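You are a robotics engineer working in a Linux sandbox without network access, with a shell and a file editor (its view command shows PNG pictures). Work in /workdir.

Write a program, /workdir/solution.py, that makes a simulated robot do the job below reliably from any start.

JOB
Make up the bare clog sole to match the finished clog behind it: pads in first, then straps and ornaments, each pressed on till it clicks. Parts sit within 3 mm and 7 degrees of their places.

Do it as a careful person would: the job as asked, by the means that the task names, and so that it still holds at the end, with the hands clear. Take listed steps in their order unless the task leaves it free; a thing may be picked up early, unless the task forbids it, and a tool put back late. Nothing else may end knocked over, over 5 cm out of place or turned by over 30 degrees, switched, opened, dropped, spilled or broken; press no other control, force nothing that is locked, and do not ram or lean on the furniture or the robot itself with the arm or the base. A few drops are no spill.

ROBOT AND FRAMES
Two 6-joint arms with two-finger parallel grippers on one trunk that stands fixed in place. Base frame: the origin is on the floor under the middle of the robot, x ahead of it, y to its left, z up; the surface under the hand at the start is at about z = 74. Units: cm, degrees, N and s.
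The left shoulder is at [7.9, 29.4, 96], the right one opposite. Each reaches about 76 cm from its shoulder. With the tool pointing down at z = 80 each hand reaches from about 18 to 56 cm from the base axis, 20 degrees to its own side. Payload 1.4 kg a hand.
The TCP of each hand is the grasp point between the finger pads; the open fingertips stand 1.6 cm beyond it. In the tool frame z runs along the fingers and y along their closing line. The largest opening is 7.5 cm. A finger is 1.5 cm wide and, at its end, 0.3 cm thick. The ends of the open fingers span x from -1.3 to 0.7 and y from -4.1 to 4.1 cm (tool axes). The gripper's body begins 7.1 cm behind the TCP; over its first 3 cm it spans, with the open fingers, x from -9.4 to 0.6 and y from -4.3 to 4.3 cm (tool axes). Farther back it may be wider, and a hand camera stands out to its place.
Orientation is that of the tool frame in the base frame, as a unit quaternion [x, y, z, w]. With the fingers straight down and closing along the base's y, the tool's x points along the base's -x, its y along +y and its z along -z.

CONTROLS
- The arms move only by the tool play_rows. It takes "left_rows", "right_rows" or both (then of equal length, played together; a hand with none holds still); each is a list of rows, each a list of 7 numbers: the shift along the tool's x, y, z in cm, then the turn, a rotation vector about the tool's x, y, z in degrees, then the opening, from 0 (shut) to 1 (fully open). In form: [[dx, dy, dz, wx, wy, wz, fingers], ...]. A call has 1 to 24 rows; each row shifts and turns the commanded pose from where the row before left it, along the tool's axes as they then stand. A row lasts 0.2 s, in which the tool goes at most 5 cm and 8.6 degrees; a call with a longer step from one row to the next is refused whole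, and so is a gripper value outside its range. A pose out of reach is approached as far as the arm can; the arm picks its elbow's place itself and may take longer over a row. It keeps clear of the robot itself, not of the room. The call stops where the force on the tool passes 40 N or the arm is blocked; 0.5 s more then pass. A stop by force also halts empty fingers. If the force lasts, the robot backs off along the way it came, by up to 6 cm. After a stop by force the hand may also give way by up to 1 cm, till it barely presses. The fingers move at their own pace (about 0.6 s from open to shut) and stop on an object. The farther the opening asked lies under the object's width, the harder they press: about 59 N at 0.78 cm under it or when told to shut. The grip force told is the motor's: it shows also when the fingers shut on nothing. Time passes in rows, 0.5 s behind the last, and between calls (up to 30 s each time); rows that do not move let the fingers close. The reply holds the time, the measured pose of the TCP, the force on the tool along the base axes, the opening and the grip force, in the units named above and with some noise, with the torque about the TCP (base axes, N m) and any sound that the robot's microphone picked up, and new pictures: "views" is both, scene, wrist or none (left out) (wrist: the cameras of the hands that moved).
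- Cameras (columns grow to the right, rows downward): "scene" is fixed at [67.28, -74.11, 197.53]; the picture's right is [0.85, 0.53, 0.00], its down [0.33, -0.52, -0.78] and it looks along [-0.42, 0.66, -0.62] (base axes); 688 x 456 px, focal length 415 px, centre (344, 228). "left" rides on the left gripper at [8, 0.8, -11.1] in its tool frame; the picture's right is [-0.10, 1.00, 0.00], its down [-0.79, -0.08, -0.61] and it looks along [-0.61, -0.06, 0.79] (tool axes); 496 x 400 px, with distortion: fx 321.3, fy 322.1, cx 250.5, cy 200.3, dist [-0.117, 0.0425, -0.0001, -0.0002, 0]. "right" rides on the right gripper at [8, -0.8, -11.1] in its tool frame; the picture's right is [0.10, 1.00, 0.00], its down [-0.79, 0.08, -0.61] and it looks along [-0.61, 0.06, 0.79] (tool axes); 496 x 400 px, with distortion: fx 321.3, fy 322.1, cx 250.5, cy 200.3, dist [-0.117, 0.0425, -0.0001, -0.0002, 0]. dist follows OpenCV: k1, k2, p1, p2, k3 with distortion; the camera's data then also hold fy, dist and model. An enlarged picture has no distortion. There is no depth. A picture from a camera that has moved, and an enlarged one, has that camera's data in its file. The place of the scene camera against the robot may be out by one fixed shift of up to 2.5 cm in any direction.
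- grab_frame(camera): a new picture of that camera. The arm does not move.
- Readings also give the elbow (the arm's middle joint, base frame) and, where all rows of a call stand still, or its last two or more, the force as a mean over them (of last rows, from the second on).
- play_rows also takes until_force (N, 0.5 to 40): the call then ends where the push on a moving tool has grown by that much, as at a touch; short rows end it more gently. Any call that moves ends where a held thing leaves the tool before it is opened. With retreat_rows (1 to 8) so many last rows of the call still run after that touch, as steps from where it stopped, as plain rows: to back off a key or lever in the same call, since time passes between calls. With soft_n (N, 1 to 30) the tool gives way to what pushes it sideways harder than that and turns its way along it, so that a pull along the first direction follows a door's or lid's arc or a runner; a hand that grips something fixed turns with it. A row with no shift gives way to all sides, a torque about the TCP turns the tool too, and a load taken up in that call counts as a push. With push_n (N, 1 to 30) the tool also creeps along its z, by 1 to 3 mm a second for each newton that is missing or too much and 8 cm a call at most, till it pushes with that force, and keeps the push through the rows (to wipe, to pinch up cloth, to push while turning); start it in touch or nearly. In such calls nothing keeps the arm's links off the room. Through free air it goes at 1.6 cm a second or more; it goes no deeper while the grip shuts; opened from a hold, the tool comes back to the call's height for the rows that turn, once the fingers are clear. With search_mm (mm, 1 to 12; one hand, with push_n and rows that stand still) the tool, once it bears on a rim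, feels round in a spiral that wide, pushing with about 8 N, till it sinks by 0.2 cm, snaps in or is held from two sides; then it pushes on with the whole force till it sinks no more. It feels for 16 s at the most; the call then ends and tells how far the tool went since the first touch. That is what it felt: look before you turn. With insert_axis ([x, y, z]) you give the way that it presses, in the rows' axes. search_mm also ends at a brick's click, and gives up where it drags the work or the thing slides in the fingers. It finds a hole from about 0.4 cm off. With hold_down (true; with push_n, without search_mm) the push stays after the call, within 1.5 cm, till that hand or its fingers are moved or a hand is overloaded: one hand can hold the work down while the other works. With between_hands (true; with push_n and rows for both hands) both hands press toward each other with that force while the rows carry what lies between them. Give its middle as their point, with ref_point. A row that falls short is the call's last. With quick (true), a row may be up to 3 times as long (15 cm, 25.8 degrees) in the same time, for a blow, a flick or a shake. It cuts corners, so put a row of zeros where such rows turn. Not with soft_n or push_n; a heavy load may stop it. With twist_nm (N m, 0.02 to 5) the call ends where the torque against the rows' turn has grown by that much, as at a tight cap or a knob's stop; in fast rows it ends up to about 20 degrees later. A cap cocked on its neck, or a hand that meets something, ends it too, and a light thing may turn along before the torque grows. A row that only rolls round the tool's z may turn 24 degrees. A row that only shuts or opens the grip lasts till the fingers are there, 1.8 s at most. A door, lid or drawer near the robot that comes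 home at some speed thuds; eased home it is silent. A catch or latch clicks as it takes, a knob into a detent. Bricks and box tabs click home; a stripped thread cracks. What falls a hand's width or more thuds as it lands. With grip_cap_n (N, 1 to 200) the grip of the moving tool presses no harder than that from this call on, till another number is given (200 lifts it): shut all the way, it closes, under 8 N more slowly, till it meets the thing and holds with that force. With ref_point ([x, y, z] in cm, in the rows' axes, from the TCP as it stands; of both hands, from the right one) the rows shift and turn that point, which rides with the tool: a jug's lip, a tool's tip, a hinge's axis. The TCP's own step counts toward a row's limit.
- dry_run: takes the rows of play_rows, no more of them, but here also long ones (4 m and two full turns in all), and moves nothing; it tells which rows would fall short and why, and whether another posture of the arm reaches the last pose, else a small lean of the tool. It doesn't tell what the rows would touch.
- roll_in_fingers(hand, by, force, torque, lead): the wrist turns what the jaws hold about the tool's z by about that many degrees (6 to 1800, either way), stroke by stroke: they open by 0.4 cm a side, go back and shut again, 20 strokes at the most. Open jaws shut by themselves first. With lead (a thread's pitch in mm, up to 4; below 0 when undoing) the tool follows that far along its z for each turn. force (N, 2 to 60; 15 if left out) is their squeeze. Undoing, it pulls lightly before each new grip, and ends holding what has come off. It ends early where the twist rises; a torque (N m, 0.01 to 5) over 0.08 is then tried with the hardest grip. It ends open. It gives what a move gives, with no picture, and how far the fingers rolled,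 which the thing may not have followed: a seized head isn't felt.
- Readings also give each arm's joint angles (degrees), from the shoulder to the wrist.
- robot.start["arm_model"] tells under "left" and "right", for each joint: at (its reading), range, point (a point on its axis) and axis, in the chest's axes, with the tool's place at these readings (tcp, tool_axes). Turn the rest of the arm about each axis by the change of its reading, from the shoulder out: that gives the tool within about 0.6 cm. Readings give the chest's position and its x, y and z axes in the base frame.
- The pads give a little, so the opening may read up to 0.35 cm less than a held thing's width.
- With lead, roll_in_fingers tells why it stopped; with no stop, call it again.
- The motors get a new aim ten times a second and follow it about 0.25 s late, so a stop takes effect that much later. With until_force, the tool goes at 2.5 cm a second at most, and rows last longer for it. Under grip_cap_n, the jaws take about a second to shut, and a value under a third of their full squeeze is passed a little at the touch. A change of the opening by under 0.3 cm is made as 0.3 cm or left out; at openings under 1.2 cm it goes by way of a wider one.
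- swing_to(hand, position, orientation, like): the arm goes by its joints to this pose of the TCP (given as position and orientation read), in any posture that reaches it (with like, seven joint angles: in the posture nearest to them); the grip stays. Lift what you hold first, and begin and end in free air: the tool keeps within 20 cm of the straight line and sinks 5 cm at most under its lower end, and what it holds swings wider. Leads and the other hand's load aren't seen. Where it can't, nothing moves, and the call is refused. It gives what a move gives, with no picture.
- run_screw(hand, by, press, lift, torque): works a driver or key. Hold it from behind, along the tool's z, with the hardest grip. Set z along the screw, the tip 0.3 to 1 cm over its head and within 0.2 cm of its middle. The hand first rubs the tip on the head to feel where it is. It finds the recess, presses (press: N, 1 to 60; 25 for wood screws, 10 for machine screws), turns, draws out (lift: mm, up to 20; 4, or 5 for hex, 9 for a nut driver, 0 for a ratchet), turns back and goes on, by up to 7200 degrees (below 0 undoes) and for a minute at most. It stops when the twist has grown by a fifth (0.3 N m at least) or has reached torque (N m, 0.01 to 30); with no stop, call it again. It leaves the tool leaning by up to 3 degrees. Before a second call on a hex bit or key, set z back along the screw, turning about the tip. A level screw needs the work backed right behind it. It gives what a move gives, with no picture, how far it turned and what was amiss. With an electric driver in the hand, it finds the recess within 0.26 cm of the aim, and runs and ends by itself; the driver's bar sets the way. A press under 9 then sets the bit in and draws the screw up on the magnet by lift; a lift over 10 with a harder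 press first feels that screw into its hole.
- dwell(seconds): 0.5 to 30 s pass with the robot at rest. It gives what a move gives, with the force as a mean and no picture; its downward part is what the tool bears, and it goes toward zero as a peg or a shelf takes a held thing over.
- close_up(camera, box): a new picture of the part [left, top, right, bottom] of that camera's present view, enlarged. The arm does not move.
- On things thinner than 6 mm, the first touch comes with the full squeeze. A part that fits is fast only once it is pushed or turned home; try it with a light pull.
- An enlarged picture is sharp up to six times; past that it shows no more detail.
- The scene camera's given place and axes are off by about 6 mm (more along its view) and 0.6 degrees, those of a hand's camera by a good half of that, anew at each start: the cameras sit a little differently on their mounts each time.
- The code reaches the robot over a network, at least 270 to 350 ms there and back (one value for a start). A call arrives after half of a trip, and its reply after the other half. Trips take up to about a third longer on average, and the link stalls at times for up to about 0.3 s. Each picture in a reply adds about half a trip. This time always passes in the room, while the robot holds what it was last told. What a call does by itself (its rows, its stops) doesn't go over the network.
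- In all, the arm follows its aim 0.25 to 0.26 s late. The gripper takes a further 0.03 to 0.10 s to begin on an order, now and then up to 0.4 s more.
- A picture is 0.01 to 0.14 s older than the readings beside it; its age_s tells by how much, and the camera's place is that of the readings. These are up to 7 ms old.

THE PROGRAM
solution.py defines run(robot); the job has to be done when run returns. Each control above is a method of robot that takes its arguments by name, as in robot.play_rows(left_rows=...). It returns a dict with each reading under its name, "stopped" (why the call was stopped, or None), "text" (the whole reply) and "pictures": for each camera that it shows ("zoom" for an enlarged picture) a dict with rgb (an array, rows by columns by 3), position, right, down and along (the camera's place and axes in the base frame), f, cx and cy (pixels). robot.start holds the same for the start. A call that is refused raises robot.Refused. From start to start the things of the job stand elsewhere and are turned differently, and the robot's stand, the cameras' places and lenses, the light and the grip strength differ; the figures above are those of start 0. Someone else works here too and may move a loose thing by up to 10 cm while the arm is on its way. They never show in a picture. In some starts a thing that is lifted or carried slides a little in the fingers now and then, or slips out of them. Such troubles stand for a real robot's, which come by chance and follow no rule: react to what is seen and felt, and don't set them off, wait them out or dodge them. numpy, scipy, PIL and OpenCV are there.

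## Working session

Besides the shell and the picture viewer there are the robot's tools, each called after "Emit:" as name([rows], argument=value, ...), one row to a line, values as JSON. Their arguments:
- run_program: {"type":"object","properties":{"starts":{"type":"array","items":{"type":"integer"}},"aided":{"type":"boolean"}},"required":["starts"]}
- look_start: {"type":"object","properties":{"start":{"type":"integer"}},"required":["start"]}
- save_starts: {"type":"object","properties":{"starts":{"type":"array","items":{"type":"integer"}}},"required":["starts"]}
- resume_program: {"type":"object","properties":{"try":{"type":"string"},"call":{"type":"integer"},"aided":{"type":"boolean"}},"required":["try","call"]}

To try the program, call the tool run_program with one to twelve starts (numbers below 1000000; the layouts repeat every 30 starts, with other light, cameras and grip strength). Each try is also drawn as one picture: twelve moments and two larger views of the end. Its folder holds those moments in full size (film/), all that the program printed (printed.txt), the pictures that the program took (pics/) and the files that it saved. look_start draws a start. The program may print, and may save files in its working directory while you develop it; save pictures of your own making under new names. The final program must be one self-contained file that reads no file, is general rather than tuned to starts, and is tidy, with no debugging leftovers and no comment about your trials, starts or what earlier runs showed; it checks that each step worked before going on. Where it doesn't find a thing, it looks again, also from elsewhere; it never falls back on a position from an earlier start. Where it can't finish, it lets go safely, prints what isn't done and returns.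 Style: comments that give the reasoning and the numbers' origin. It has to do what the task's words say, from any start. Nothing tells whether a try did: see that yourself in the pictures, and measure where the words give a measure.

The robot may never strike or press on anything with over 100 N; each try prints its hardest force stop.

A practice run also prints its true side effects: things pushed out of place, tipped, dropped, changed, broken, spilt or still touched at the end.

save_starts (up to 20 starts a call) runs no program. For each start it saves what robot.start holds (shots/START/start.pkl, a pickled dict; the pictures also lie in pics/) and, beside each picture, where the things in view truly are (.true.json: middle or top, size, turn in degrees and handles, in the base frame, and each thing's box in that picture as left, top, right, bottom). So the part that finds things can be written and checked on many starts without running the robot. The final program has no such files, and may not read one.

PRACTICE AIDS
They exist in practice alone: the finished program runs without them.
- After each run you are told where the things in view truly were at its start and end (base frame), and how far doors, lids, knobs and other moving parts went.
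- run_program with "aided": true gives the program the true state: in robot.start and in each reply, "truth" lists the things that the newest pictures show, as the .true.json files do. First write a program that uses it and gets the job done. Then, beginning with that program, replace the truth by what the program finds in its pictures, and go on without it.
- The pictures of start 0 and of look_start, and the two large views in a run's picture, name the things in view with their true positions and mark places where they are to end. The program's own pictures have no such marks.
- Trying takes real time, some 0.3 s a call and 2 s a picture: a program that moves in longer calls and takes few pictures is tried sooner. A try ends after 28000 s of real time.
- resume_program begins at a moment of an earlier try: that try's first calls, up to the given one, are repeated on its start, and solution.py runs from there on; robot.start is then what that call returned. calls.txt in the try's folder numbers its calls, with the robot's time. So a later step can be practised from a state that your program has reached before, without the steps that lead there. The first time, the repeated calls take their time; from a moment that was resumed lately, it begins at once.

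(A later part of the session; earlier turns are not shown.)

```bash
cd /workdir && cat src/e_find.py src/f_plan.py
```

```text
# ----------------------------------------------------------------------------- finding things

WORK_AREA = np.array([(12.0, -42.0), (88.0, 60.0)])      # what the two arms can reach of the bench


def fit_near(thing, shot, place, spread, reaches, others=()):
    """Refine a thing's pose from a guess in the base frame. The fit's `place` is the result there.

    The spread is given along the level, along the vertical, about the level and about the vertical.
    """
    to_camera, spread = inv(shot.camera), np.repeat(spread, (2, 1, 2, 1))
    fit = Fit(thing, [shot.sight(others=others)], to_camera @ place, to_camera, spread, reaches)
    fit.place = shot.camera @ fit.pose
    return fit


def search_sole(sole, shot):
    """Find the sole anywhere in a picture: match its shape from above, then fit the best matches."""
    cell, corner, half = 0.5, np.array([0.0, -45.0]), 30
    x, y = np.meshgrid(corner[0] + cell * np.arange(200), corner[1] + cell * np.arange(230))
    points = apply(inv(shot.camera), np.stack([x, y, np.full_like(x, BENCH_Z + SOLE_HEIGHT)], -1))
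    pixels = shot.view.project(points)
    seen = (shot.view.holds(pixels, 1) & (np.linalg.norm(points[..., :2], axis=-1) < 1.2 * points[..., 2])
            & (sample(shot.hidden(), pixels) == 0)).astype(np.float32)
    colours = sample(shot.view.rgb, pixels)
    wood, mat = likeness("wood", colours) * seen, likeness("mat", colours) * seen
    inner = np.zeros((2 * half + 1, 2 * half + 1), np.float32)
    cv2.fillPoly(inner, [np.round(SOLE_OUTLINE / cell + half).astype(np.int32)], 1)
    around = cv2.dilate(inner, cv2.getStructuringElement(cv2.MORPH_ELLIPSE, (9, 9))) - inner
    matches = []
    for yaw in range(0, 180, 6):
        spin = cv2.getRotationMatrix2D((half, half), -yaw, 1)
        inside, ring = (cv2.warpAffine(m, spin, m.shape) for m in (inner, around))
        for flip in (1, -1):     # wood inside and mat around count for it, their opposites against it
            match = (cv2.matchTemplate(2 * wood - seen, inside[::flip, ::flip].copy(), cv2.TM_CCORR)
                     + cv2.matchTemplate(mat - 1.5 * wood, ring[::flip, ::flip].copy(), cv2.TM_CCORR))
            _, value, _, spot = cv2.minMaxLoc(match)
            matches.append((value, yaw + 90 - 90 * flip, corner + cell * (np.array(spot) + half)))
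    best, tried = None, []
    for _, yaw, spot in sorted(matches, key=lambda m: -m[0]):
        if len(tried) < 5 and not any(abs(wrap(yaw - a)) < 15 and np.linalg.norm(spot - b) < 4 for a, b in tried):
            tried.append((yaw, spot))
            guess = shift(*spot, BENCH_Z + SOLE_HEIGHT) @ turn(z=yaw)
            fit = fit_near(sole, shot, guess, (3, 1.5, 3, 10), (12, 8, 6, 4, 3, 2))
            on_bench = fit.place[2, 3] < guess[2, 3] + 0.6 * RISER[2]      # and so not the finished clog
            if on_bench and fit.score > 0.75 and fit.count > (best.count if best else 80):
                best = fit
                if best.score > 0.9:
                    break
    return best


def colour_mask(shot, colour):
    """Where the picture has a colour, with stitches filled in and thin fringes taken away."""
    mask, block = (likeness(colour, shot.view.rgb) > 0.5).astype(np.uint8), np.ones((3, 3))
    return cv2.morphologyEx(cv2.morphologyEx(mask, cv2.MORPH_CLOSE, block), cv2.MORPH_OPEN, block)


def fit_part(part, shot, place, spread, reaches, others=()):
    """As fit_near. `merit` also asks that the colour fills the outline and ends there; `shown` is the share in sight."""
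    fit = fit_near(part, shot, place, spread, reaches, others)
    free = 1 - shot.hidden(others, 1)
    drawn = part.solid.paint(shot.view, fit.pose, shot.view.blank())
    border = int(0.4 * shot.view.focal[0] / max(fit.pose[2, 3], 5)) + 1
    coloured = colour_mask(shot, part.colour) & free & cv2.dilate(drawn, np.ones((2 * border + 1,) * 2))
    inside = shot.view.holds(shot.view.project(apply(fit.pose, part.solid.points)), 0).mean()
    fit.shown = inside * (drawn & free).sum() / max(drawn.sum(), 1)
    face = part.face.paint(shot.view, fit.pose, shot.view.blank()) & free
    fit.cover = (face & coloured).sum() / max((face | coloured & (1 - drawn)).sum(), 1)
    fit.merit = fit.score * fit.cover
    return fit


def match_patch(part, shot, patch, floor, others):
    """The best fit of a part resting at height `floor` to a patch of its colour, or None.

    Every rest and heading is drawn over the patch; the two that cover it best are refined.
    """
    view, camera = shot.view, shot.camera
    to_camera, free = inv(camera), 1 - shot.hidden(others, 1)

    def drawn(place):
        return part.solid.paint(view, to_camera @ place, view.blank()) & free

    def ground(mask, z):
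        moments = cv2.moments(mask)
        ray = camera[:3, :3] @ view.rays(np.array([moments["m10"], moments["m01"]]) / max(moments["m00"], 1))
        return camera[:3, 3] + ray * (z - camera[2, 3]) / min(ray[2], -0.05)

    guesses, area = [], np.count_nonzero(patch)
    for rest in part.rests:
        middle = apply(rest, part.solid.points.mean(0))
        spot = ground(patch, floor + middle[2])
        if not (WORK_AREA[0] < spot[:2]).all() or not (spot[:2] < WORK_AREA[1]).all():
            return None
        for yaw in range(0, part.symmetry if lean(rest) < 45 else 360, 15):
            place = shift(*spot) @ turn(z=yaw) @ shift(*-middle) @ rest
            mask = drawn(place)
            if not 0.15 < np.count_nonzero(mask) / area < 6:
                break
            place = shift(*(spot - ground(mask, spot[2]))) @ place
            mask = drawn(place)
            guesses.append((np.count_nonzero(mask & patch) / np.count_nonzero(mask | patch), place))
    fits = [fit_part(part, shot, place, (1, 0.15, 0.5, 15), (6, 4, 3, 2), others)
            for cover, place in sorted(guesses, key=lambda g: -g[0])[:2] if cover > 0.45]
    return max(fits, key=lambda fit: fit.merit, default=None)


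def search_part(part, shot, floor, others=()):
    """Likely places of a part resting at height `floor`, best first. Known things (`others`) are left out."""
    mask = colour_mask(shot, part.colour) & (1 - shot.hidden(others, 1))
    count, labels, stats, _ = cv2.connectedComponentsWithStats(mask)
    fits = [match_patch(part, shot, (labels == i).astype(np.uint8), floor, others)
            for i in range(1, count) if stats[i, 4] > 40]
    return sorted((fit for fit in fits if fit and fit.merit > 0.35 and fit.shown > 0.6), key=lambda fit: -fit.merit)


# ----------------------------------------------------------------------------- planning

HOVER = 2.5          # the last look before a grip or a fit is from this far above it
BACK_OUT = 3.0       # having let go, the fingers first draw back this far along their length


class Bench:
    """What is known to lie where."""

    def __init__(self):
        self.pads, self.straps, self.ornaments = make_parts()
        self.parts = self.pads + self.straps + self.ornaments
        self.sole = Sole(self.parts)
        self.pattern = []         # the riser and the finished clog on it
        self.mat = np.zeros((WORK_AREA[1] - WORK_AREA[0]).astype(int), np.uint8)      # 1 cm cells seen to be mat
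        self.mat_outline = None
        # The plate that the arms stand on and the mast, as the scene camera shows them.
        self.robot = [Block(np.eye(4), (-20, -48, 80), (11, 48, 92)), Block(np.eye(4), (-20, -4, 80), (3, 4, 200))]
        # Things may be moved unseen, so hands travel above them all: at first above the finished clog.
        self.ceiling = BENCH_Z + RISER[2] + CLOG_HEIGHT

    def things(self, *without):
        return [t for t in [self.sole] + self.parts + self.pattern if t.pose is not None and t not in without]

    def known(self, *without):
        return [(thing, thing.pose) for thing in self.things(*without)]

    def in_recess(self, part):
        """Whether it is a pad that lies near enough to its seat to have sunk in, at least on one side."""
        return isinstance(part, Pad) and np.linalg.norm((self.sole.pose @ part.seat - part.pose)[:2, 3]) < 1.5

    def loose(self):
        return [part for part in self.parts if not part.seated]

    def clearance(self, balls, *without):
        return min(gap_between(thing, balls) for thing in self.things(*without) + self.robot)

    def in_front(self, thing, place, shot):
        """The known things that may hide some of a thing at this place from the camera."""
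        ends, eye = apply(place, thing.solid.points[::5]), shot.camera[:3, 3]
        ends = ends[ends[:, 2] > ends[:, 2].mean()]
        points = np.vstack([eye + share * (ends - eye) for share in np.linspace(0.3, 0.97, 16)])
        return [(other, other.pose) for other in self.things(thing)
                if gap_between(other, np.c_[points, np.zeros(len(points))]) < 0]

    def note_mat(self, shot):
        cells = np.moveaxis(np.indices(self.mat.shape), 0, -1) + WORK_AREA[0] + 0.5
        points = apply(inv(shot.camera), np.dstack([cells, np.full(self.mat.shape, BENCH_Z)]))
        pixels = shot.view.project(points)
        seen = shot.view.holds(pixels) & (np.linalg.norm(points[..., :2], axis=-1) < points[..., 2])
        self.mat |= seen & (sample(colour_mask(shot, "mat") & (1 - shot.hidden()), pixels) > 0)
        cells = np.argwhere(cv2.erode(self.mat, np.ones((3, 3))))
        if len(cells):
            self.mat_outline = cv2.convexHull((cells + WORK_AREA[0] + 0.5).astype(np.float32))

    def beyond_mat(self, points):
        """How far the farthest of these points lies outside the mat. There stand other people's things."""
        return max((-cv2.pointPolygonTest(self.mat_outline, tuple(map(float, p[:2])), True) for p in points), default=0)


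def part_balls(part):
    return np.c_[part.solid.points[::5], np.zeros(len(part.solid.points[::5]))]


def grip_from_above(tilt, lowest, band):
    """Tool pose whose fingers close along y, reach down to `lowest`, and bear on a band of heights around x = 0."""
    tool = turn(y=-tilt) @ DOWN
    (z0, front, back0, _), (z1, _, back1, _) = Fingers.SECTIONS[:2]
    along, across = (k.ravel() for k in np.mgrid[0:1:30j, 0:1:15j])
    width = front - back0 - (back1 - back0) * along
    face = apply(tool, np.c_[front - across * width, 0 * along, z0 + (z1 - z0) * along])
    rise = lowest - face[:, 2].min()
    bearing = (face[:, 2] + rise > band[0]) & (face[:, 2] + rise < band[1])
    return shift(-np.average(face[bearing, 0], weights=width[bearing]), 0, rise) @ tool


class Grasp:
    """A way to hold a part: the tool's pose in the part's frame, the width held and the opening before."""

    def __init__(self, tool, width):
        self.tool, self.width, self.opening = tool, width, width and min(width + 1.6, FULL_OPENING)

    def spun(self, angle):
        return Grasp(turn(z=angle) @ self.tool, self.width)

    def centred(self, held):
        """Where a part that stood at `held` in the tool's frame is once the fingers have shut on it."""
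        x, _, z, _, pitch, _ = unstep(held @ self.tool)
        return step((x, 0, z, 0, pitch, 0)) @ inv(self.tool)


def top_grasps(part, tilt):
    """The grips for seating a part. They leave free as much of a pad or ornament as has to go in first."""
    if isinstance(part, Strap):      # across the crown, so that both feet are pushed alike
        return [Grasp(turn(z=90) @ grip_from_above(tilt, part.height - 1.3, (part.height - 0.4, part.height)), part.width)]
    if isinstance(part, Pad):
        tool = grip_from_above(tilt, 0.42, (0, part.height))
        return [Grasp(tool, part.width), Grasp(turn(z=90) @ tool, part.length)]
    return [Grasp(turn(z=spin) @ grip_from_above(tilt, 0.22, (0, part.height)), part.width)
            for spin in range(0, part.symmetry, 30)]


def short_grasps(strap, tilt):
    """Grips across a strap short of its crown, which reach that much farther. They won't do for pressing it home."""
    return [Grasp(shift(0, -short, -0.1 * short ** 2) @ grasp.tool, grasp.width)
            for grasp in top_grasps(strap, tilt) for short in (0.8, 1.6)]


def leg_grasp(strap, side, facing, tilt):
    """The grip on the straight part of one leg of a lying strap."""
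    tool = shift(1.2, side * strap.half_span) @ turn(z=facing) @ grip_from_above(tilt, 1.0, (0, 2))
    return Grasp(inv(LYING) @ tool, 0.4)


class Move:
    """One arm takes a part and brings it to `to`: a pose in the sole's frame, or else one on the mat."""

    def __init__(self, kind, arm, grasp, to):
        self.kind, self.arm, self.grasp, self.to = kind, arm, grasp, to      # the kind is seat, carry or drag


def best_first(ways):
    return sorted((way for way in ways if way[0] < np.inf), key=lambda way: way[0])


class Planner:
    """Chooses the arm and the grip. The tool can only lean about its closing line, which keeps the
    fingers flat on the part; leaning forwards adds up to 17 cm of reach, leaning back 7 cm near the robot."""

    # At the ends of this range the gripper's body or the camera is 2 cm above the mat. A strap is held higher up.
    TILTS = (-37, -30, -23, -16, -8, 0, 8, 16, 23, 30, 35, 39, 43, 47)
    STRAP_TILTS = TILTS + (52, 57)
    # A lying strap is taken with the tool leaning 46 degrees over its crown, and turned up till it is
    # 6 degrees short of upright: that leaves the camera, then the gripper, 2 cm above the mat. It
    # drops the rest by itself, as the highest strap does from anywhere within 15 degrees.
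    RIGHTING_TILT = 46
    NEARLY_UP = shift(x=1) @ turn(y=6) @ shift(x=-1)
    AWKWARD = 12.0            # the cost of a grip with the arm all but stretched
    EXTRA_MOVE = 4.0          # the cost of putting a part down and taking it up again

    def __init__(self, arms, bench):
        self.arms, self.bench = arms, bench
        self.failed = []      # (arm, pose) where moves with the present part went wrong; the next had better differ

    def cost(self, arm, part, place, grasp, slack=False):
        """How awkward it is to hold the part there, coming from above and backing out; infinite if impossible.

        A plan keeps margins in hand; with `slack`, as it is carried out, they may be used up.
        """
        tool, margin, least_gap = place @ grasp.tool, *((1.0, -0.3) if slack else (4.0, 0.15))
        q, backed = arm.solve(tool, None, margin), tool @ shift(z=-BACK_OUT)
        around = [] if q is None else [arm.solve(at, q, margin) for at in (shift(z=HOVER) @ tool, backed)]
        if q is None or any(angles is None for angles in around):
            return np.inf
        elbow = min(angles[2] for angles in around + [q])      # near 0 the arm is stretched, and clumsy
        # A part on the mat may be seen a few millimetres too high or low, but the hand goes by the part.
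        under = [self.bench.sole, getattr(part, "strap", None)] if place[2, 3] > BENCH_Z + 2 else []
        raised = shift(z=0 if under else BENCH_Z - apply(place, part.solid.points)[:, 2].min())
        balls = np.vstack([moved_balls(raised @ at, Fingers(grasp.opening).balls) for at in (tool, backed)])
        gap = min(self.bench.clearance(balls, part, *under), (balls[:, 2] - BENCH_Z - balls[:, 3])[balls[:, 3] > 1].min() - 1)
        if gap < least_gap:
            return np.inf
        outside = self.bench.beyond_mat(balls[(balls[:, 3] > 1.4) & (balls[:, 2] - balls[:, 3] < BENCH_Z + 7)])
        view = np.linspace(apply(shift(z=HOVER) @ tool, CAMERA_AT), apply(tool, (0, 0, TIP - 0.5)), 12)[1:-1]
        hidden = self.bench.clearance(np.c_[view, np.full(len(view), 0.3)], part, *under) < 0
        failures = sum(np.exp(-np.sum((difference(tool, at) / 15) ** 2)) for other, at in self.failed if other is arm)
        return ((max(55 - elbow, 0) / 12) ** 2 + (q[5] / 90) ** 2 + ((q[4] - 90) / 35) ** 2 + (180 - lean(tool)) / 20
                + 2 * max(1 - gap, 0) + max(outside - 2, 0) + 6 * hidden + 3 * failures)

    def cheapest(self, arm, part, place, grasp):
        """The cost and turn of the best of the part's like-looking headings."""
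        return min((self.cost(arm, part, place @ turn(z=spin), grasp), spin) for spin in range(0, 360, part.symmetry))

    def ways_to_hold(self, part, place, tilts, grasps=top_grasps):
        """(cost, arm, grasp) for an upright part, the cheapest first. An oval held by its ends is apt to spin out."""
        return best_first((cost + grasp.width - part.width, arm, grasp.spun(spin)) for arm in self.arms for tilt in tilts
                          for grasp in grasps(part, tilt) for cost, spin in [self.cheapest(arm, part, place, grasp)])

    def ways_to_take_lying(self, strap, place, facings, tilts):
        grasps = [leg_grasp(strap, side, facing, tilt) for side in (-1, 1) for facing in facings for tilt in tilts]
        return best_first((self.cost(arm, strap, place, grasp), arm, grasp) for arm in self.arms for grasp in grasps)

    def ways_to_touch(self, part, point, tilts):
        """Ways to set the shut fingertips on a point of a part. With the camera turned aside they reach farthest."""
        ways = []
        for arm in self.arms:
            for tilt, yaw in ((a, b) for a in tilts for b in (0, -45, 45, -90, 90)):
                tool = turn(z=arm.bearing(point)) @ turn(y=-tilt) @ turn(z=yaw) @ DOWN
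                grasp = Grasp(inv(part.pose) @ shift(*(point - Fingers.lowest(tool))) @ tool, 0)
                ways.append((self.cost(arm, part, part.pose, grasp), arm, grasp))
        return best_first(ways)

    def for_pressing(self, ways):
        """A leaning tool sees the seat badly and can't press hard, so here its lean counts for more."""
        return best_first((cost + ((180 - lean(grasp.tool)) / 19) ** 3, arm, grasp) for cost, arm, grasp in ways)

    def ways_to_seat(self, part):
        return self.for_pressing(self.ways_to_hold(part, self.bench.sole.pose @ part.seat, self.TILTS))

    def straight_home(self, part, place, seatings):
        """The cost and the best single move from there to the part's seat."""
        best = (np.inf, None)
        for cost, arm, grasp in seatings:
            if cost < best[0]:
                more, spin = self.cheapest(arm, part, place, grasp)
                if cost + more < best[0]:
                    best = (cost + more, Move("seat", arm, grasp.spun(spin), part.seat @ turn(z=-spin)))
        return best

    def to_the_mat(self, part, start, ways, rest, onward):
        """The cost and the best move to a free spot of the mat, `onward` being the cost of going on from there."""
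        sole, best, usable = self.bench.sole, (np.inf, None), 0
        spots = [start] + [np.array((x, y)) for x in range(24, 60, 4) for y in range(-24, 44, 4)]

        def detour(spot):       # both arms work best 35 cm from their shoulders
            return (np.linalg.norm(spot - start) / 20 + np.linalg.norm(spot - sole.pose[:2, 3]) / 40
                    + sum(max(np.linalg.norm(spot - arm.points[0, :2]) - 42, 0) for arm in {way[1] for way in ways[:1]}) / 6)

        for spot in sorted(spots, key=detour) if ways else []:
            if self.bench.clearance(np.array([(*spot, BENCH_Z + 1, 0)]), part) < 4:
                continue
            options = []
            for yaw in range(0, 360, 30):
                place = shift(*spot, BENCH_Z) @ turn(z=yaw) @ rest
                balls = moved_balls(place, part_balls(part))
                if self.bench.clearance(balls, part) > 2.5 and self.bench.beyond_mat(balls[::4]) < 0:
                    options += [(cost + self.cost(arm, part, place, grasp), Move("carry", arm, grasp, place))
                                for cost, arm, grasp in ways[:3]]
            options = [(cost + detour(spot) + onward(move.to), move)
                       for cost, move in sorted(options, key=lambda option: option[0])[:6] if cost < np.inf]
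            best = min([best] + options, key=lambda option: option[0])
            usable += any(cost < np.inf for cost, _ in options)
            if usable == 8:
                break
        return best

    def way_to_drag(self, part):
        """A move that drags a flat part over the mat, under the fingertips, to where it is easier to take."""
        def trouble(place):
            holds = self.ways_to_hold(part, place, self.TILTS[1::2])
            return (min([way[0] for way in holds] + [30])
                    + min(np.linalg.norm((place[:3, 3] - arm.points[0])[:2]) for arm in self.arms) / 2)

        best = (trouble(part.pose) - 1, None)
        near = (-max(part.width / 2 - 1.2, 0), 0, part.height)      # 1.2 inside its near edge, so that it trails
        ways = self.ways_to_touch(part, part.pose[:3, 3] + near, self.STRAP_TILTS)
        for direction in range(0, 360, 20):
            usable = ways[:8]
            for length in range(2, 13, 2):
                place = shift(*rot((0, 0, direction)) @ (length, 0, 0)) @ part.pose
                balls = moved_balls(place, part_balls(part))
                usable = [way for way in usable if self.cost(way[1], part, place, way[2]) < np.inf]
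                if not usable or self.bench.clearance(balls, part) < 1 or self.bench.beyond_mat([place[:3, 3]]) > 3:
                    break
                if length % 4 == 0 or length == 2:
                    cost, arm, grasp = usable[0]
                    option = (trouble(place) + (cost - ways[0][0]) / 2 + length / 5, Move("drag", arm, grasp, place))
                    best = min(best, option, key=lambda option: option[0])
        return best[1]

    def next_move(self, part):
        start, seatings = part.pose[:2, 3], self.ways_to_seat(part)
        if not seatings:
            raise Setback("no arm reaches its seat")

        def home_from(place):
            return self.straight_home(part, place, seatings[:4])[0]

        def ways_to_right(place):
            return self.ways_to_take_lying(part, place, [180], [self.RIGHTING_TILT])

        if lean(part.pose) < 45:
            cost, move = self.straight_home(part, part.pose, seatings)
            if cost > seatings[0][0] + self.EXTRA_MOVE + 2:      # it may be better to hand it on by way of the mat
                strap = isinstance(part, Strap)
                ways = self.ways_to_hold(part, part.pose, self.STRAP_TILTS if strap else self.TILTS)
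                awkward = not ways or ways[0][0] > self.AWKWARD
                if awkward and strap:
                    ways = self.ways_to_hold(part, part.pose, self.STRAP_TILTS, short_grasps) or ways
                relay_cost, relay = self.to_the_mat(part, start, ways, np.eye(4), home_from)
                move = relay if relay_cost + self.EXTRA_MOVE / 2 < cost else move
                if awkward and not strap:
                    move = self.way_to_drag(part) or move
        else:
            ways = ways_to_right(part.pose)
            _, move = self.to_the_mat(part, start, ways, self.NEARLY_UP,
                                      lambda place: min(home_from(place @ inv(self.NEARLY_UP)), 40))
            if not move or ways[0][0] > self.AWKWARD:      # little room or reach to right it: lay it down elsewhere first
                ways = self.ways_to_take_lying(part, part.pose, [0, 180], self.TILTS)
                move = self.to_the_mat(part, start, ways, LYING, lambda place: min(
                    [way[0] for way in ways_to_right(place)], default=np.inf))[1] or move
        if not move:
            raise Setback("no arm reaches it")
        return move

    def way_out(self, arm):
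        """A move that puts down what the arm holds, standing or lying as it now hangs."""
        part, place = arm.part, arm.tool() @ arm.held
        ways = [(0, arm, Grasp(inv(arm.held), arm.gap))]
        for rest in sorted(part.rests + (self.NEARLY_UP,), key=lambda rest: abs(lean(rest) - lean(place))):
            _, move = self.to_the_mat(part, place[:2, 3], ways, rest, lambda place: 0)
            if move:
                return move
        raise Setback("there is nowhere to put it down")
```

```bash
cd /workdir && cat src/g_survey.py dev.py hooks.py
```

```text
# ----------------------------------------------------------------------------- getting about and looking


class Survey:
    """Moves the hands through free air, and finds out with their cameras where everything is."""

    # Spots to look at, each seen with about 15 cm around it: first the middle of the mat, then its margins.
    SPOTS = [(44, 12), (30, 8), (58, 10), (56, 34), (42, 36), (28, 34), (28, -12), (42, -12), (56, -12),
             (68, -10), (56, -28), (40, -30), (24, -26), (20, 0), (20, 22), (24, 46), (42, 50), (60, 48),
             (70, 36), (68, 22), (66, 2)]

    def __init__(self, robot):
        self.arms = self.left, self.right = Arm(robot, "left"), Arm(robot, "right")
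        self.bench = Bench()
        self.busy = list(self.arms)      # the arms that aren't parked
        self.sole_in_doubt, self.vain_searches = True, 0

    def gaps(self, arm, q, opening=None):
        """How far the hand and its load would be from the known things, and above the ceiling."""
        balls = Fingers(max(arm.opening, opening or 0, arm.gap)).balls
        if arm.part:
            balls = np.vstack([balls, moved_balls(arm.held, part_balls(arm.part))])
        balls = moved_balls(arm.tool(q), balls)
        return self.bench.clearance(balls, arm.part), (balls[:, 2] - balls[:, 3]).min() - self.bench.ceiling

    def way_up(self, arm, q, opening=None):
        """Angles that lead from these to above the ceiling.

        Backing out along the fingers keeps their place in the camera's view; where something is in the
        way of that, the hand goes straight up. Rather than stretch the elbow, it raises the shoulder.
        """
        path = [q]
        while len(path) < 20:
            q = path[-1]
            tool, (gap, over) = arm.tool(q), self.gaps(arm, q, opening)
            if over > 1 and gap > 1.5:
                break
            ways = [arm.solve(goal, q, 1.0) for goal in (tool @ shift(z=-2), shift(z=2) @ tool)]
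            ways = [way for way in ways if way is not None and way[2] > min(q[2], 30)] + [q - (0, 2.5, 0, 0, 0, 0)]
            path.append(max(ways, key=lambda way: min(self.gaps(arm, way, opening)[0], 1.5)))
        return path

    def go(self, arm, path, opening=None):
        arm.follow(path, opening)
        if arm.stopped:
            raise Setback("the arm was stopped on its way")

    def travel(self, arm, goal, opening=None):
        """Rise and go to these angles by the joints, with the shoulder raised as far as is needed to clear all."""
        rise = self.way_up(arm, arm.q)
        if len(rise) > 1:
            self.go(arm, rise[1:])
        routes = [(arm.q + up, goal + up) for degrees in (0, 3, 6, 10, 15, 22) for up in [np.array([0, -degrees, 0, 0, 0, 0])]]
        # Close to the shoulder there is no room to raise it: there the hand goes round, 32 cm out and 22 up.
        routes += [(np.r_[arm.q[0], 10, 90, 80, 90, q6], np.r_[goal[0], 10, 90, 80, 90, goal[5]]) for q6 in (arm.q[5], goal[5])]
        best = (-np.inf, None)
        for route in routes:
            path = []
            for a, b in zip((arm.q, *route), (*route, goal)):
                way = difference(arm.tool(b), arm.tool(a))
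                count = int(np.ceil(max(np.linalg.norm(way[:3]) / 3, np.abs(b - a).max() / 6.5)))
                path += [a + (b - a) * (i + 1) / count for i in range(count)]
            room = min(min(np.subtract(self.gaps(arm, q, opening), (1, 0))) - 5 * (not arm.allows(q, 0)) for q in path + [goal])
            best = max(best, (room, path), key=lambda option: option[0])
            if room > 0:
                break
        self.go(arm, best[1] + [goal], opening)

    def use(self, arm):
        """Only one arm is over the work at a time; the other waits beside its shoulder, 22 cm up."""
        for other in self.busy:
            if other is not arm:
                self.travel(other, other.solve(shift(26, 1.37 * other.points[0, 1], BENCH_Z + 23) @ DOWN))
        self.busy = [arm] if arm else []

    def look(self, arm, point, distance, yaw=0, tilt=0, roll=0):
        """A picture with the point a little above the fingertips, from as near the wished angles as can be."""
        for _, more, lean_more, scale in sorted((abs(a) / 2 + abs(b) + 60 * abs(c - 1), a, b, c) for a in (0, -25, 25)
                                                for b in range(-24, 57, 8) for c in (1, 0.85, 1.2, 1.45)):
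            tool = turn(z=arm.bearing(point)) @ turn(y=-tilt - lean_more) @ turn(x=roll) @ turn(z=yaw + more) @ DOWN
            tool = shift(*(point - apply(tool @ arm.mount, scale * distance * unit(np.array([0, -0.3, 1]))))) @ tool
            q = arm.solve(tool)
            if q is not None and tilt + lean_more < 45 and min(self.gaps(arm, q)) > 2:
                self.use(arm)
                self.travel(arm, q, None if arm.part else 0.5)
                shot = arm.shoot()
                self.bench.note_mat(shot)
                return shot
        return None

    def look_at(self, point, distance, yaw=0):
        """As look, with the nearer arm if it can."""
        for arm in sorted(self.arms, key=lambda arm: np.linalg.norm(arm.points[0] - point) - 8 * (arm in self.busy)):
            shot = self.look(arm, point, distance, yaw)
            if shot:
                return shot
        return None

    def shots(self, spots, z=BENCH_Z):
        """Pictures of these spots. After each search in vain they are taken from another side."""
        distance, yaw = ((32, 0), (27, 45), (27, -45))[self.vain_searches % 3]
        for spot in spots:
            shot = self.look_at(np.array([*spot, z]), distance, yaw)
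            if shot:
                yield shot

    def not_found(self, name):
        self.vain_searches += 1
        return Setback(f"{name} is nowhere to be seen")

    def find_sole(self):
        sole = self.bench.sole
        spots = ([] if sole.pose is None else [sole.pose[:2, 3]]) + self.SPOTS
        for shot in self.shots(spots, BENCH_Z + SOLE_HEIGHT):
            fit = search_sole(sole, shot)
            if fit:
                self.sole_in_doubt = False
                return sole.put(fit.place)
        raise self.not_found("the sole")

    def calibrate(self):
        """Show each camera its own fingers and the sole from seven sides."""
        sole, sightings, finger_fits = self.bench.sole, [], []
        for arm in sorted(self.arms, key=lambda arm: arm not in self.busy):
            for yaw, tilt, roll, distance in ((0, 0, 0, 28), (50, 10, 0, 28), (75, 25, 12, 28), (10, 30, 20, 36),
                                              (-10, 30, -20, 28), (-75, 20, -12, 28), (-45, 0, 0, 34)):
                shot = self.look(arm, sole.pose[:3, 3], distance, yaw, tilt, roll)
                fit = shot and fit_near(sole, shot, sole.pose, (2, 1.5, 3, 4), (24, 16, 10, 6, 4, 3, 2))
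                if shot and fit.score < 0.8:
                    fit = search_sole(sole, shot)
                if fit:
                    sightings.append((shot, fit))
                    sole.put(fit.place)
            finger_fits += [(arm, fit) for fit in self.see_fingers(arm)]
        if min(sum(shot.arm is arm for shot, _ in sightings) for arm in self.arms) < 4 or len(finger_fits) < 2:
            raise Setback("too few of the pictures could be made out")
        place, miss = calibrate(self.arms, sightings, finger_fits)
        sole.put(place)
        if miss > 0.6:      # the wrist's sag, which changes with its posture, leaves up to 0.4
            raise Setback("the pictures don't agree")
        return True

    def see_fingers(self, arm):
        """Fits of the fingers' outline. Wide open, their distance apart also tells how far away they are."""
        arm.set_fingers(FULL_OPENING)
        shot = arm.shoot()
        tool, spread = inv(arm.mount), (0.4, 0.4, 0.4, 0.3, 0.3, 0.3)
        fit = Fit(shot.fingers, [(shot.view, shot.view.blank(), np.eye(4))], tool, tool, spread, (14, 10, 6, 4, 3, 2))
        if fit.score < 0.6:
            return []
        zoom = arm.zoom(shot, arm.tool()[:3, 3], 11)
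        return [Fit(zoom.fingers, [(zoom.view, zoom.view.blank(), np.eye(4))], tool, tool, spread, (4, 3, 2), fit.pose)]

    def close_up(self, shot, part, place):
        return shot.arm.zoom(shot, apply(place, part.solid.points.mean(0)), 1.6 * np.ptp(part.solid.points, axis=0).max() + 3)

    def confirm(self, part, shot, place):
        """Refit a likely part in an enlarged picture; gives its pose if it fits well, and better than the other pad."""
        zoom, others = self.close_up(shot, part, place), self.bench.in_front(part, place, shot)
        rivals = [pad for pad in self.bench.pads if isinstance(part, Pad) and pad is not part and not pad.seated]
        fits = [fit_part(kind, zoom, place, (0.5, 0.2, 1, 10), (12, 8, 5, 3, 2), others) for kind in [part] + rivals]
        return fits[0].place if fits[0].merit > 0.45 and fits[0].merit >= max(fit.merit for fit in fits) else None

    def find_pattern(self, clog):
        """Find the finished clog behind the sole, by way of its red or its blue strap."""
        x, y = self.bench.sole.pose[:2, 3]
        top = BENCH_Z + RISER[2] + SOLE_HEIGHT
        for shot in self.shots([(max(x + 18, 60) + a, y + b) for a in (0, 8, -8) for b in (0, -12, 12)], top):
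            guesses = [fit.place @ turn(z=spin) @ inv(strap.seat) for strap in clog.parts[-2:] for spin in (0, 180)
                       for fit in search_part(strap, shot, top - strap.depth)[:1] if lean(fit.place) < 45]
            fits = [fit_near(clog, shot, guess, (1, 0.3, 1, 6), (12, 8, 6, 4, 3, 2)) for guess in guesses]
            fit = max(fits, key=lambda fit: fit.count, default=None)
            if fit and fit.score > 0.45 and fit.count > 50:
                return clog.put(fit.place)
        raise self.not_found("the finished clog")

    def read_pattern(self):
        """Read off which strap of the finished clog carries the flower, and how that is turned."""
        bench = self.bench
        pads, straps, (*_, flower) = make_parts()
        clog, half = Sole(pads + straps), np.array(RISER) / 2
        for part in clog.parts:
            part.seated = True
        self.find_pattern(clog)
        bench.pattern = [Block(clog.pose, (-half[0], -half[1], -RISER[2] - SOLE_HEIGHT), (half[0], half[1], 0)),
                         Block(clog.pose, (-0.5, -4.5, 0), (10.2, 4.5, 6.4))]
        bench.ceiling = BENCH_Z + CLOG_HEIGHT
        for distance, yaw in ((24, 0), (30, 30), (30, -30), (38, 0)):
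            crown = apply(straps[1].pose, (0, 0, straps[1].height + 1))
            shot = self.look_at(crown, distance, yaw)
            if shot:
                clog.put(fit_near(clog, shot, clog.pose, (1, 0.5, 1, 3), (14, 10, 6, 4, 3, 2)).place)
                zoom = shot.arm.zoom(shot, crown, 13)
                fits = [(fit_part(flower, zoom, strap.pose @ shift(z=strap.height) @ turn(z=spin), (0.5, 0.4, 1, 15),
                                  (20, 12, 8, 5, 3, 2)), i) for i, strap in enumerate(straps) for spin in (0, 15, 30, 45)]
                fit, chosen = max(fits, key=lambda pair: pair[0].merit)
                if fit.merit > 0.4 and fit.shown > 0.9:
                    break
        else:
            raise Setback("the finished clog's ornaments can't be made out")
        *brass, flower = bench.ornaments
        for i, strap in enumerate(bench.straps):
            ornament = flower if i == chosen else brass.pop()
            ornament.strap, ornament.seat = strap, strap.seat @ shift(z=strap.height + 0.06)
        # From this far the turn reads to about 3 degrees, so the nearest round angle is taken.
        flower.seat = flower.seat @ turn(z=round(wrap(heading(inv(clog.pose) @ fit.place), 60), -1))
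        return True

    def missing(self):
        held = [arm.part for arm in self.arms]
        bench = self.bench      # the big parts come first, since they carry brass too
        return [part for part in bench.straps + bench.pads + bench.ornaments if part.pose is None and part not in held]

    def scan(self, shot):
        """Look in a picture for the parts whose place isn't known."""
        bench, sole = self.bench, self.bench.sole
        for part in self.missing():
            fits = search_part(part, shot, BENCH_Z, bench.known())[:3]
            if part.handled:
                floor = sole.pose[2, 3] - isinstance(part, Pad) * part.depth / 2
                fits = [fit for fit in search_part(part, shot, floor, bench.known(sole)) if sole.bears(fit.place)][:2] + fits
            for fit in fits:
                part.pose = self.confirm(part, shot, fit.place)
                if part.pose is not None:
                    break

    def has_gone(self, thing, colour, shot):
        """Whether a picture shows the place of a thing, but hardly any of its colour there or within 8 pixels."""
        seen = inv(shot.camera) @ thing.pose
        points = apply(seen, thing.solid.points)
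        if points[:, 2].min() < 6 or shot.view.holds(shot.view.project(points)).mean() < 0.7:
            return False
        drawn = thing.solid.paint(shot.view, seen, shot.view.blank())
        shown = drawn & (1 - shot.hidden(self.bench.in_front(thing, thing.pose, shot)))
        near = cv2.dilate(shown, np.ones((17, 17))) & (likeness(colour, shot.view.rgb) > 0.5)
        return shown.sum() > 0.6 * drawn.sum() and near.sum() < 0.15 * shown.sum()

    def update(self, shot):
        """Someone may have moved things: forget those that a picture shows to be gone, and look for them in it."""
        for part in self.bench.loose():
            if part.pose is not None and self.has_gone(part, part.colour, shot):
                part.lose(part.pose[:3, 3])
        self.scan(shot)

    def find_parts(self, wanted):
        """Look for the missing parts, first where they were last. Only `wanted` has to be found."""
        spots = [part.last for part in self.missing() if part.last is not None]
        shots = self.shots(spots + self.SPOTS * (wanted.pose is None))
        while self.missing() and (shot := next(shots, None)):
            self.scan(shot)
        for part in self.missing():
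            part.last = None
        if wanted.pose is None:
            raise self.not_found("it")




# ============================== dev harness (not part of the final program)
import pickle, time, traceback, os, sys
np.set_printoptions(suppress=True, linewidth=200, precision=2)
class DEV:
    replies = []; fits = []; n = 0; truth = {}; job = None; t = 0; replay = False
class Rec:
    def __init__(s, robot):
        s.robot = robot; s.start = robot.start; s.Refused = getattr(robot, 'Refused', Exception); s.keep('start', {}, robot.start)
    def keep(s, name, kw, r):
        d = dict(r); DEV.t = r.get('time_s', DEV.t)
        if r.get('truth'):
            for nm in {t['name'] for t in r['truth']}: DEV.truth[nm] = [t for t in r['truth'] if t['name'] == nm]
            DEV.fresh = {t['name'] for t in r['truth']}
        DEV.n = len(DEV.replies)
        if not DEV.replay:
            d['pictures'] = {k: {**p, 'rgb': cv2.imencode('.png', p['rgb'], [16, 1])[1]} for k, p in (r.get('pictures') or {}).items()}
        DEV.replies.append((name, kw, d))
        if name != 'start':
            for l in r.get('text', '').split('\n'):
                if l and not l.startswith(('left_', 'right_', 'time', 'chest', 'left joints', 'right joints', 'stops so far')) and name == 'play_rows': say('   TEXT', l[:200])
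    def __getattr__(s, name):
        def call(**kw):
            r = getattr(s.robot, name)(**kw); s.keep(name, kw, r); return r
        return call
LOG = []
def say(*a):
    LOG.append('[%d %.0fs] ' % (DEV.n, DEV.t) + ' '.join(str(x) for x in a))
    if DEV.replay: print(LOG[-1])
TN = {'long pad': 'long clog pad', 'round pad': 'round clog pad', 'yellow strap': 'yellow clog strap', 'red strap': 'red clog strap', 'blue strap': 'blue clog strap'}
def centre(thing, place):
    if isinstance(thing, Sole): return apply(place, (0, 0, -1.7))
    return apply(place, (0, 0, (thing.height + .55) / 2 if isinstance(thing, Strap) else .45 if isinstance(thing, Ornament) else .4))
def vs_truth(thing, place):
    nm = 'bare clog sole' if isinstance(thing, Sole) else TN.get(thing.name, thing.name); c = centre(thing, place)
    if nm not in DEV.truth: return ''
    t = min(DEV.truth[nm], key=lambda t: np.linalg.norm(c - t['centre']))
    return 'vs truth%s %s yaw %.1f/%s tilt %s' % ('' if nm in DEV.fresh else '(old)', c - t['centre'], heading(place), t['yaw'], t['tilt'])
_fit_near = fit_near
def fit_near(thing, shot, place, spread, reaches, others=()):
    f = _fit_near(thing, shot, place, spread, reaches, others); DEV.fits.append((DEV.n, thing, shot, f, shot.hidden(others) if DEV.replay else None)) if DEV.replay else None
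    return f
def hook(cls, name, after=None, before=None):
    old = getattr(cls, name) if not isinstance(cls, dict) else cls[name]
    def new(*a, **k):
        if before: before(*a, **k)
        r = old(*a, **k)
        if after: after(r, *a, **k)
        return r
    if isinstance(cls, dict): cls[name] = new
    else: setattr(cls, name, new)
_run = run
def run(robot):
    t0 = time.process_time()
    try: _run(Rec(robot))
    except Exception: say('EXC', traceback.format_exc()[-1500:]); print('EXC', traceback.format_exc()[-600:])
    if not DEV.replay:
        pickle.dump(DEV.replies, open('replies.pkl', 'wb')); open('log.txt', 'w').write('\n'.join(LOG))
    print('cpu %.0f' % (time.process_time() - t0))
def dbg(thing, shot, fit):
    if DEV.replay: DEV.fits.append((DEV.n, thing, shot, fit, shot.hidden()))
class Hybrid:
    """recorded replies up to call n, then the live robot"""
    def __init__(s, robot, run, n):
        s.R = pickle.load(open('/workdir/runs/%s/replies.pkl' % run, 'rb'))[:n + 1]; s.i = 0; s.robot = robot; s.start = s.dec(s.R[0][2]); s.Refused = robot.Refused
    def dec(s, r): return {**r, 'pictures': {k: {**p, 'rgb': cv2.imdecode(p['rgb'], 1)} for k, p in r['pictures'].items()}}
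    def __getattr__(s, name):
        def call(**kw):
            s.i += 1
            if s.i < len(s.R):
                assert s.R[s.i][0] == name, ('DIVERGED', s.i, name)
                if s.i == len(s.R) - 1 and getattr(DEV, 'cut', None): DEV.cut_now = True
                return s.dec(s.R[s.i][2])
            return getattr(s.robot, name)(**kw)
        return call
def resume(run_, n):
    global run
    inner = run
    def run(robot): inner(Hybrid(robot, run_, n))
def snap(name, shot): cv2.imwrite(name + '.png', np.clip(shot.view.rgb[..., ::-1], 0, 255).astype(np.uint8))
def _cal(r, arms, sightings, ff):
    say('calib miss %.2f' % r[1], 'n', len(sightings), 'scores', [round(f.score, 2) for _, f in sightings], 'fing', [round(f.score, 2) for _, f in ff], vs_truth(DEV.job.bench.sole, r[0]))
    for a in arms: say('   ', a.side, a.offsets, a.foot, unstep(inv(a.given_mount) @ a.mount))
hook(globals(), 'calibrate', _cal)
hook(Survey, '__init__', lambda r, s, robot: setattr(DEV, 'job', s))
hook(Survey, 'read_pattern', lambda r, s: say('PATTERN', s.bench.pattern[0].pose[:3, 3], '%.1f' % heading(s.bench.pattern[0].pose), [(o.name[:3], o.strap.name[:3], round(float(heading(o.seat)), 1)) for o in s.bench.ornaments]))
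hook(Survey, 'confirm', lambda r, s, part, shot, place: say('  confirm', part.name, place[:3, 3], 'REJECTED' if r is None else 'lean %.0f ' % lean(r) + vs_truth(part, r)))
hook(Survey, 'find_parts', lambda r, s, wanted: s.missing() and say('find_parts missing', [p.name for p in s.missing()]))
hook(Survey, 'find_sole', lambda r, s: say('find_sole', s.bench.sole.pose[:3, 3], '%.1f' % heading(s.bench.sole.pose)))
hook(Survey, 'has_gone', lambda r, s, thing, colour, shot: r and say('GONE', getattr(thing, 'name', 'sole')))
hook(Planner, 'next_move', lambda m, s, part: say('MOVE', part.name, part.pose[:2, 3], 'lean %.0f' % lean(part.pose), m.arm.side, 'tilt %.0f' % (180 - lean(part.pose @ m.grasp.tool)), 'width', m.grasp.width, 'home' if m.kind == 'seat' else m.kind + ' to %s lean %.0f' % (m.to[:2, 3], lean(m.to))))
hook(Job, 'see_held', lambda r, s, arm, *a: say('  held gap %.2f' % arm.gap, unstep(arm.held @ DEV.grasp.tool), 'score %.2f' % r.score, vs_truth(arm.part, arm.tool() @ arm.held)))
hook(Job, 'feel_height', lambda r, s, arm, part, *a: say('  felt z %.2f seen %.2f' % (part.pose[2, 3], DEV.z0)), lambda s, arm, part, *a: setattr(DEV, 'z0', part.pose[2, 3]))
hook(Job, 'come_over', before=lambda s, part, move, *a: setattr(DEV, 'grasp', move.grasp))
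hook(Job, 'see_sole', lambda r, s, *a: say('  sole', s.bench.sole.pose[:3, 3], '%.1f score %.2f' % (heading(s.bench.sole.pose), DEV.lastfit.score), vs_truth(s.bench.sole, s.bench.sole.pose)))
hook(Job, 'offset', lambda r, s, arm, seat: say('    off', r, 'load %.1f' % arm.load))
hook(Job, 'feel_in', lambda r, s, arm, seat: say('IN', arm.part.name, r, 'steps', DEV.n - DEV.n0), lambda s, arm, seat: setattr(DEV, 'n0', DEV.n))
hook(Job, "gauge", lambda r, s, pad: say('MEASURE', pad.name, None if r is None else unstep(r), 'score %.2f' % DEV.lastfit.score, vs_truth(pad, pad.pose)))
hook(Job, 'let_go', before=lambda s, arm, opening: say('  let go, load %.1f gap %.2f' % (arm.load, arm.gap)))
hook(Fit, '__init__', lambda r, s, *a, **k: setattr(DEV, 'lastfit', s))
hook(Arm, 'touch_down', lambda r, arm, far: say('  touch_down', r, 'load %.1f' % arm.load, 'clicked' if arm.clicked else ''))
hook(Arm, "settle_at", lambda r, arm, goal: say("  settle", r, "steps", DEV.n - DEV.n2, difference(arm.tool(), goal)), lambda *a: setattr(DEV, "n2", DEV.n))
def _press(r, arm, point, hardest):
    say('PRESS', [round(d[arm.side + '_wrist_force'][2]) for nm, _, d in DEV.replies[DEV.n1 + 1:]], 'CLICK' if arm.clicked else 'no click', 'STOPPED' if arm.stopped else '')
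hook(Arm, 'press', _press, lambda *a: setattr(DEV, 'n1', DEV.n))
_print = print
def print(*a):
    if not DEV.replay: _print('[%d]' % DEV.n, *a)
    LOG.append('[%d %.0fs] PRINT ' % (DEV.n, DEV.t) + ' '.join(str(x) for x in a))
    if DEV.replay: _print(LOG[-1])
def say(*a):
    LOG.append('[%d %.0fs] ' % (DEV.n, DEV.t) + ' '.join(str(x) for x in a))
    if DEV.replay: _print(LOG[-1])
hook(Arm, 'set_fingers', lambda r, arm, o: o == 0 and say('  gripped gap %.2f of %.2f' % (arm.gap, DEV.grasp.width)))
hook(Job, 'touch', before=lambda s, arm, part, grasp: say('TOUCH', arm.side, 'tilt %.0f' % (180 - lean(part.pose @ grasp.tool)), 'q', arm.q))
hook(Job, 'lift_off', lambda r, s, arm, g: say('LIFT off ok'))
```

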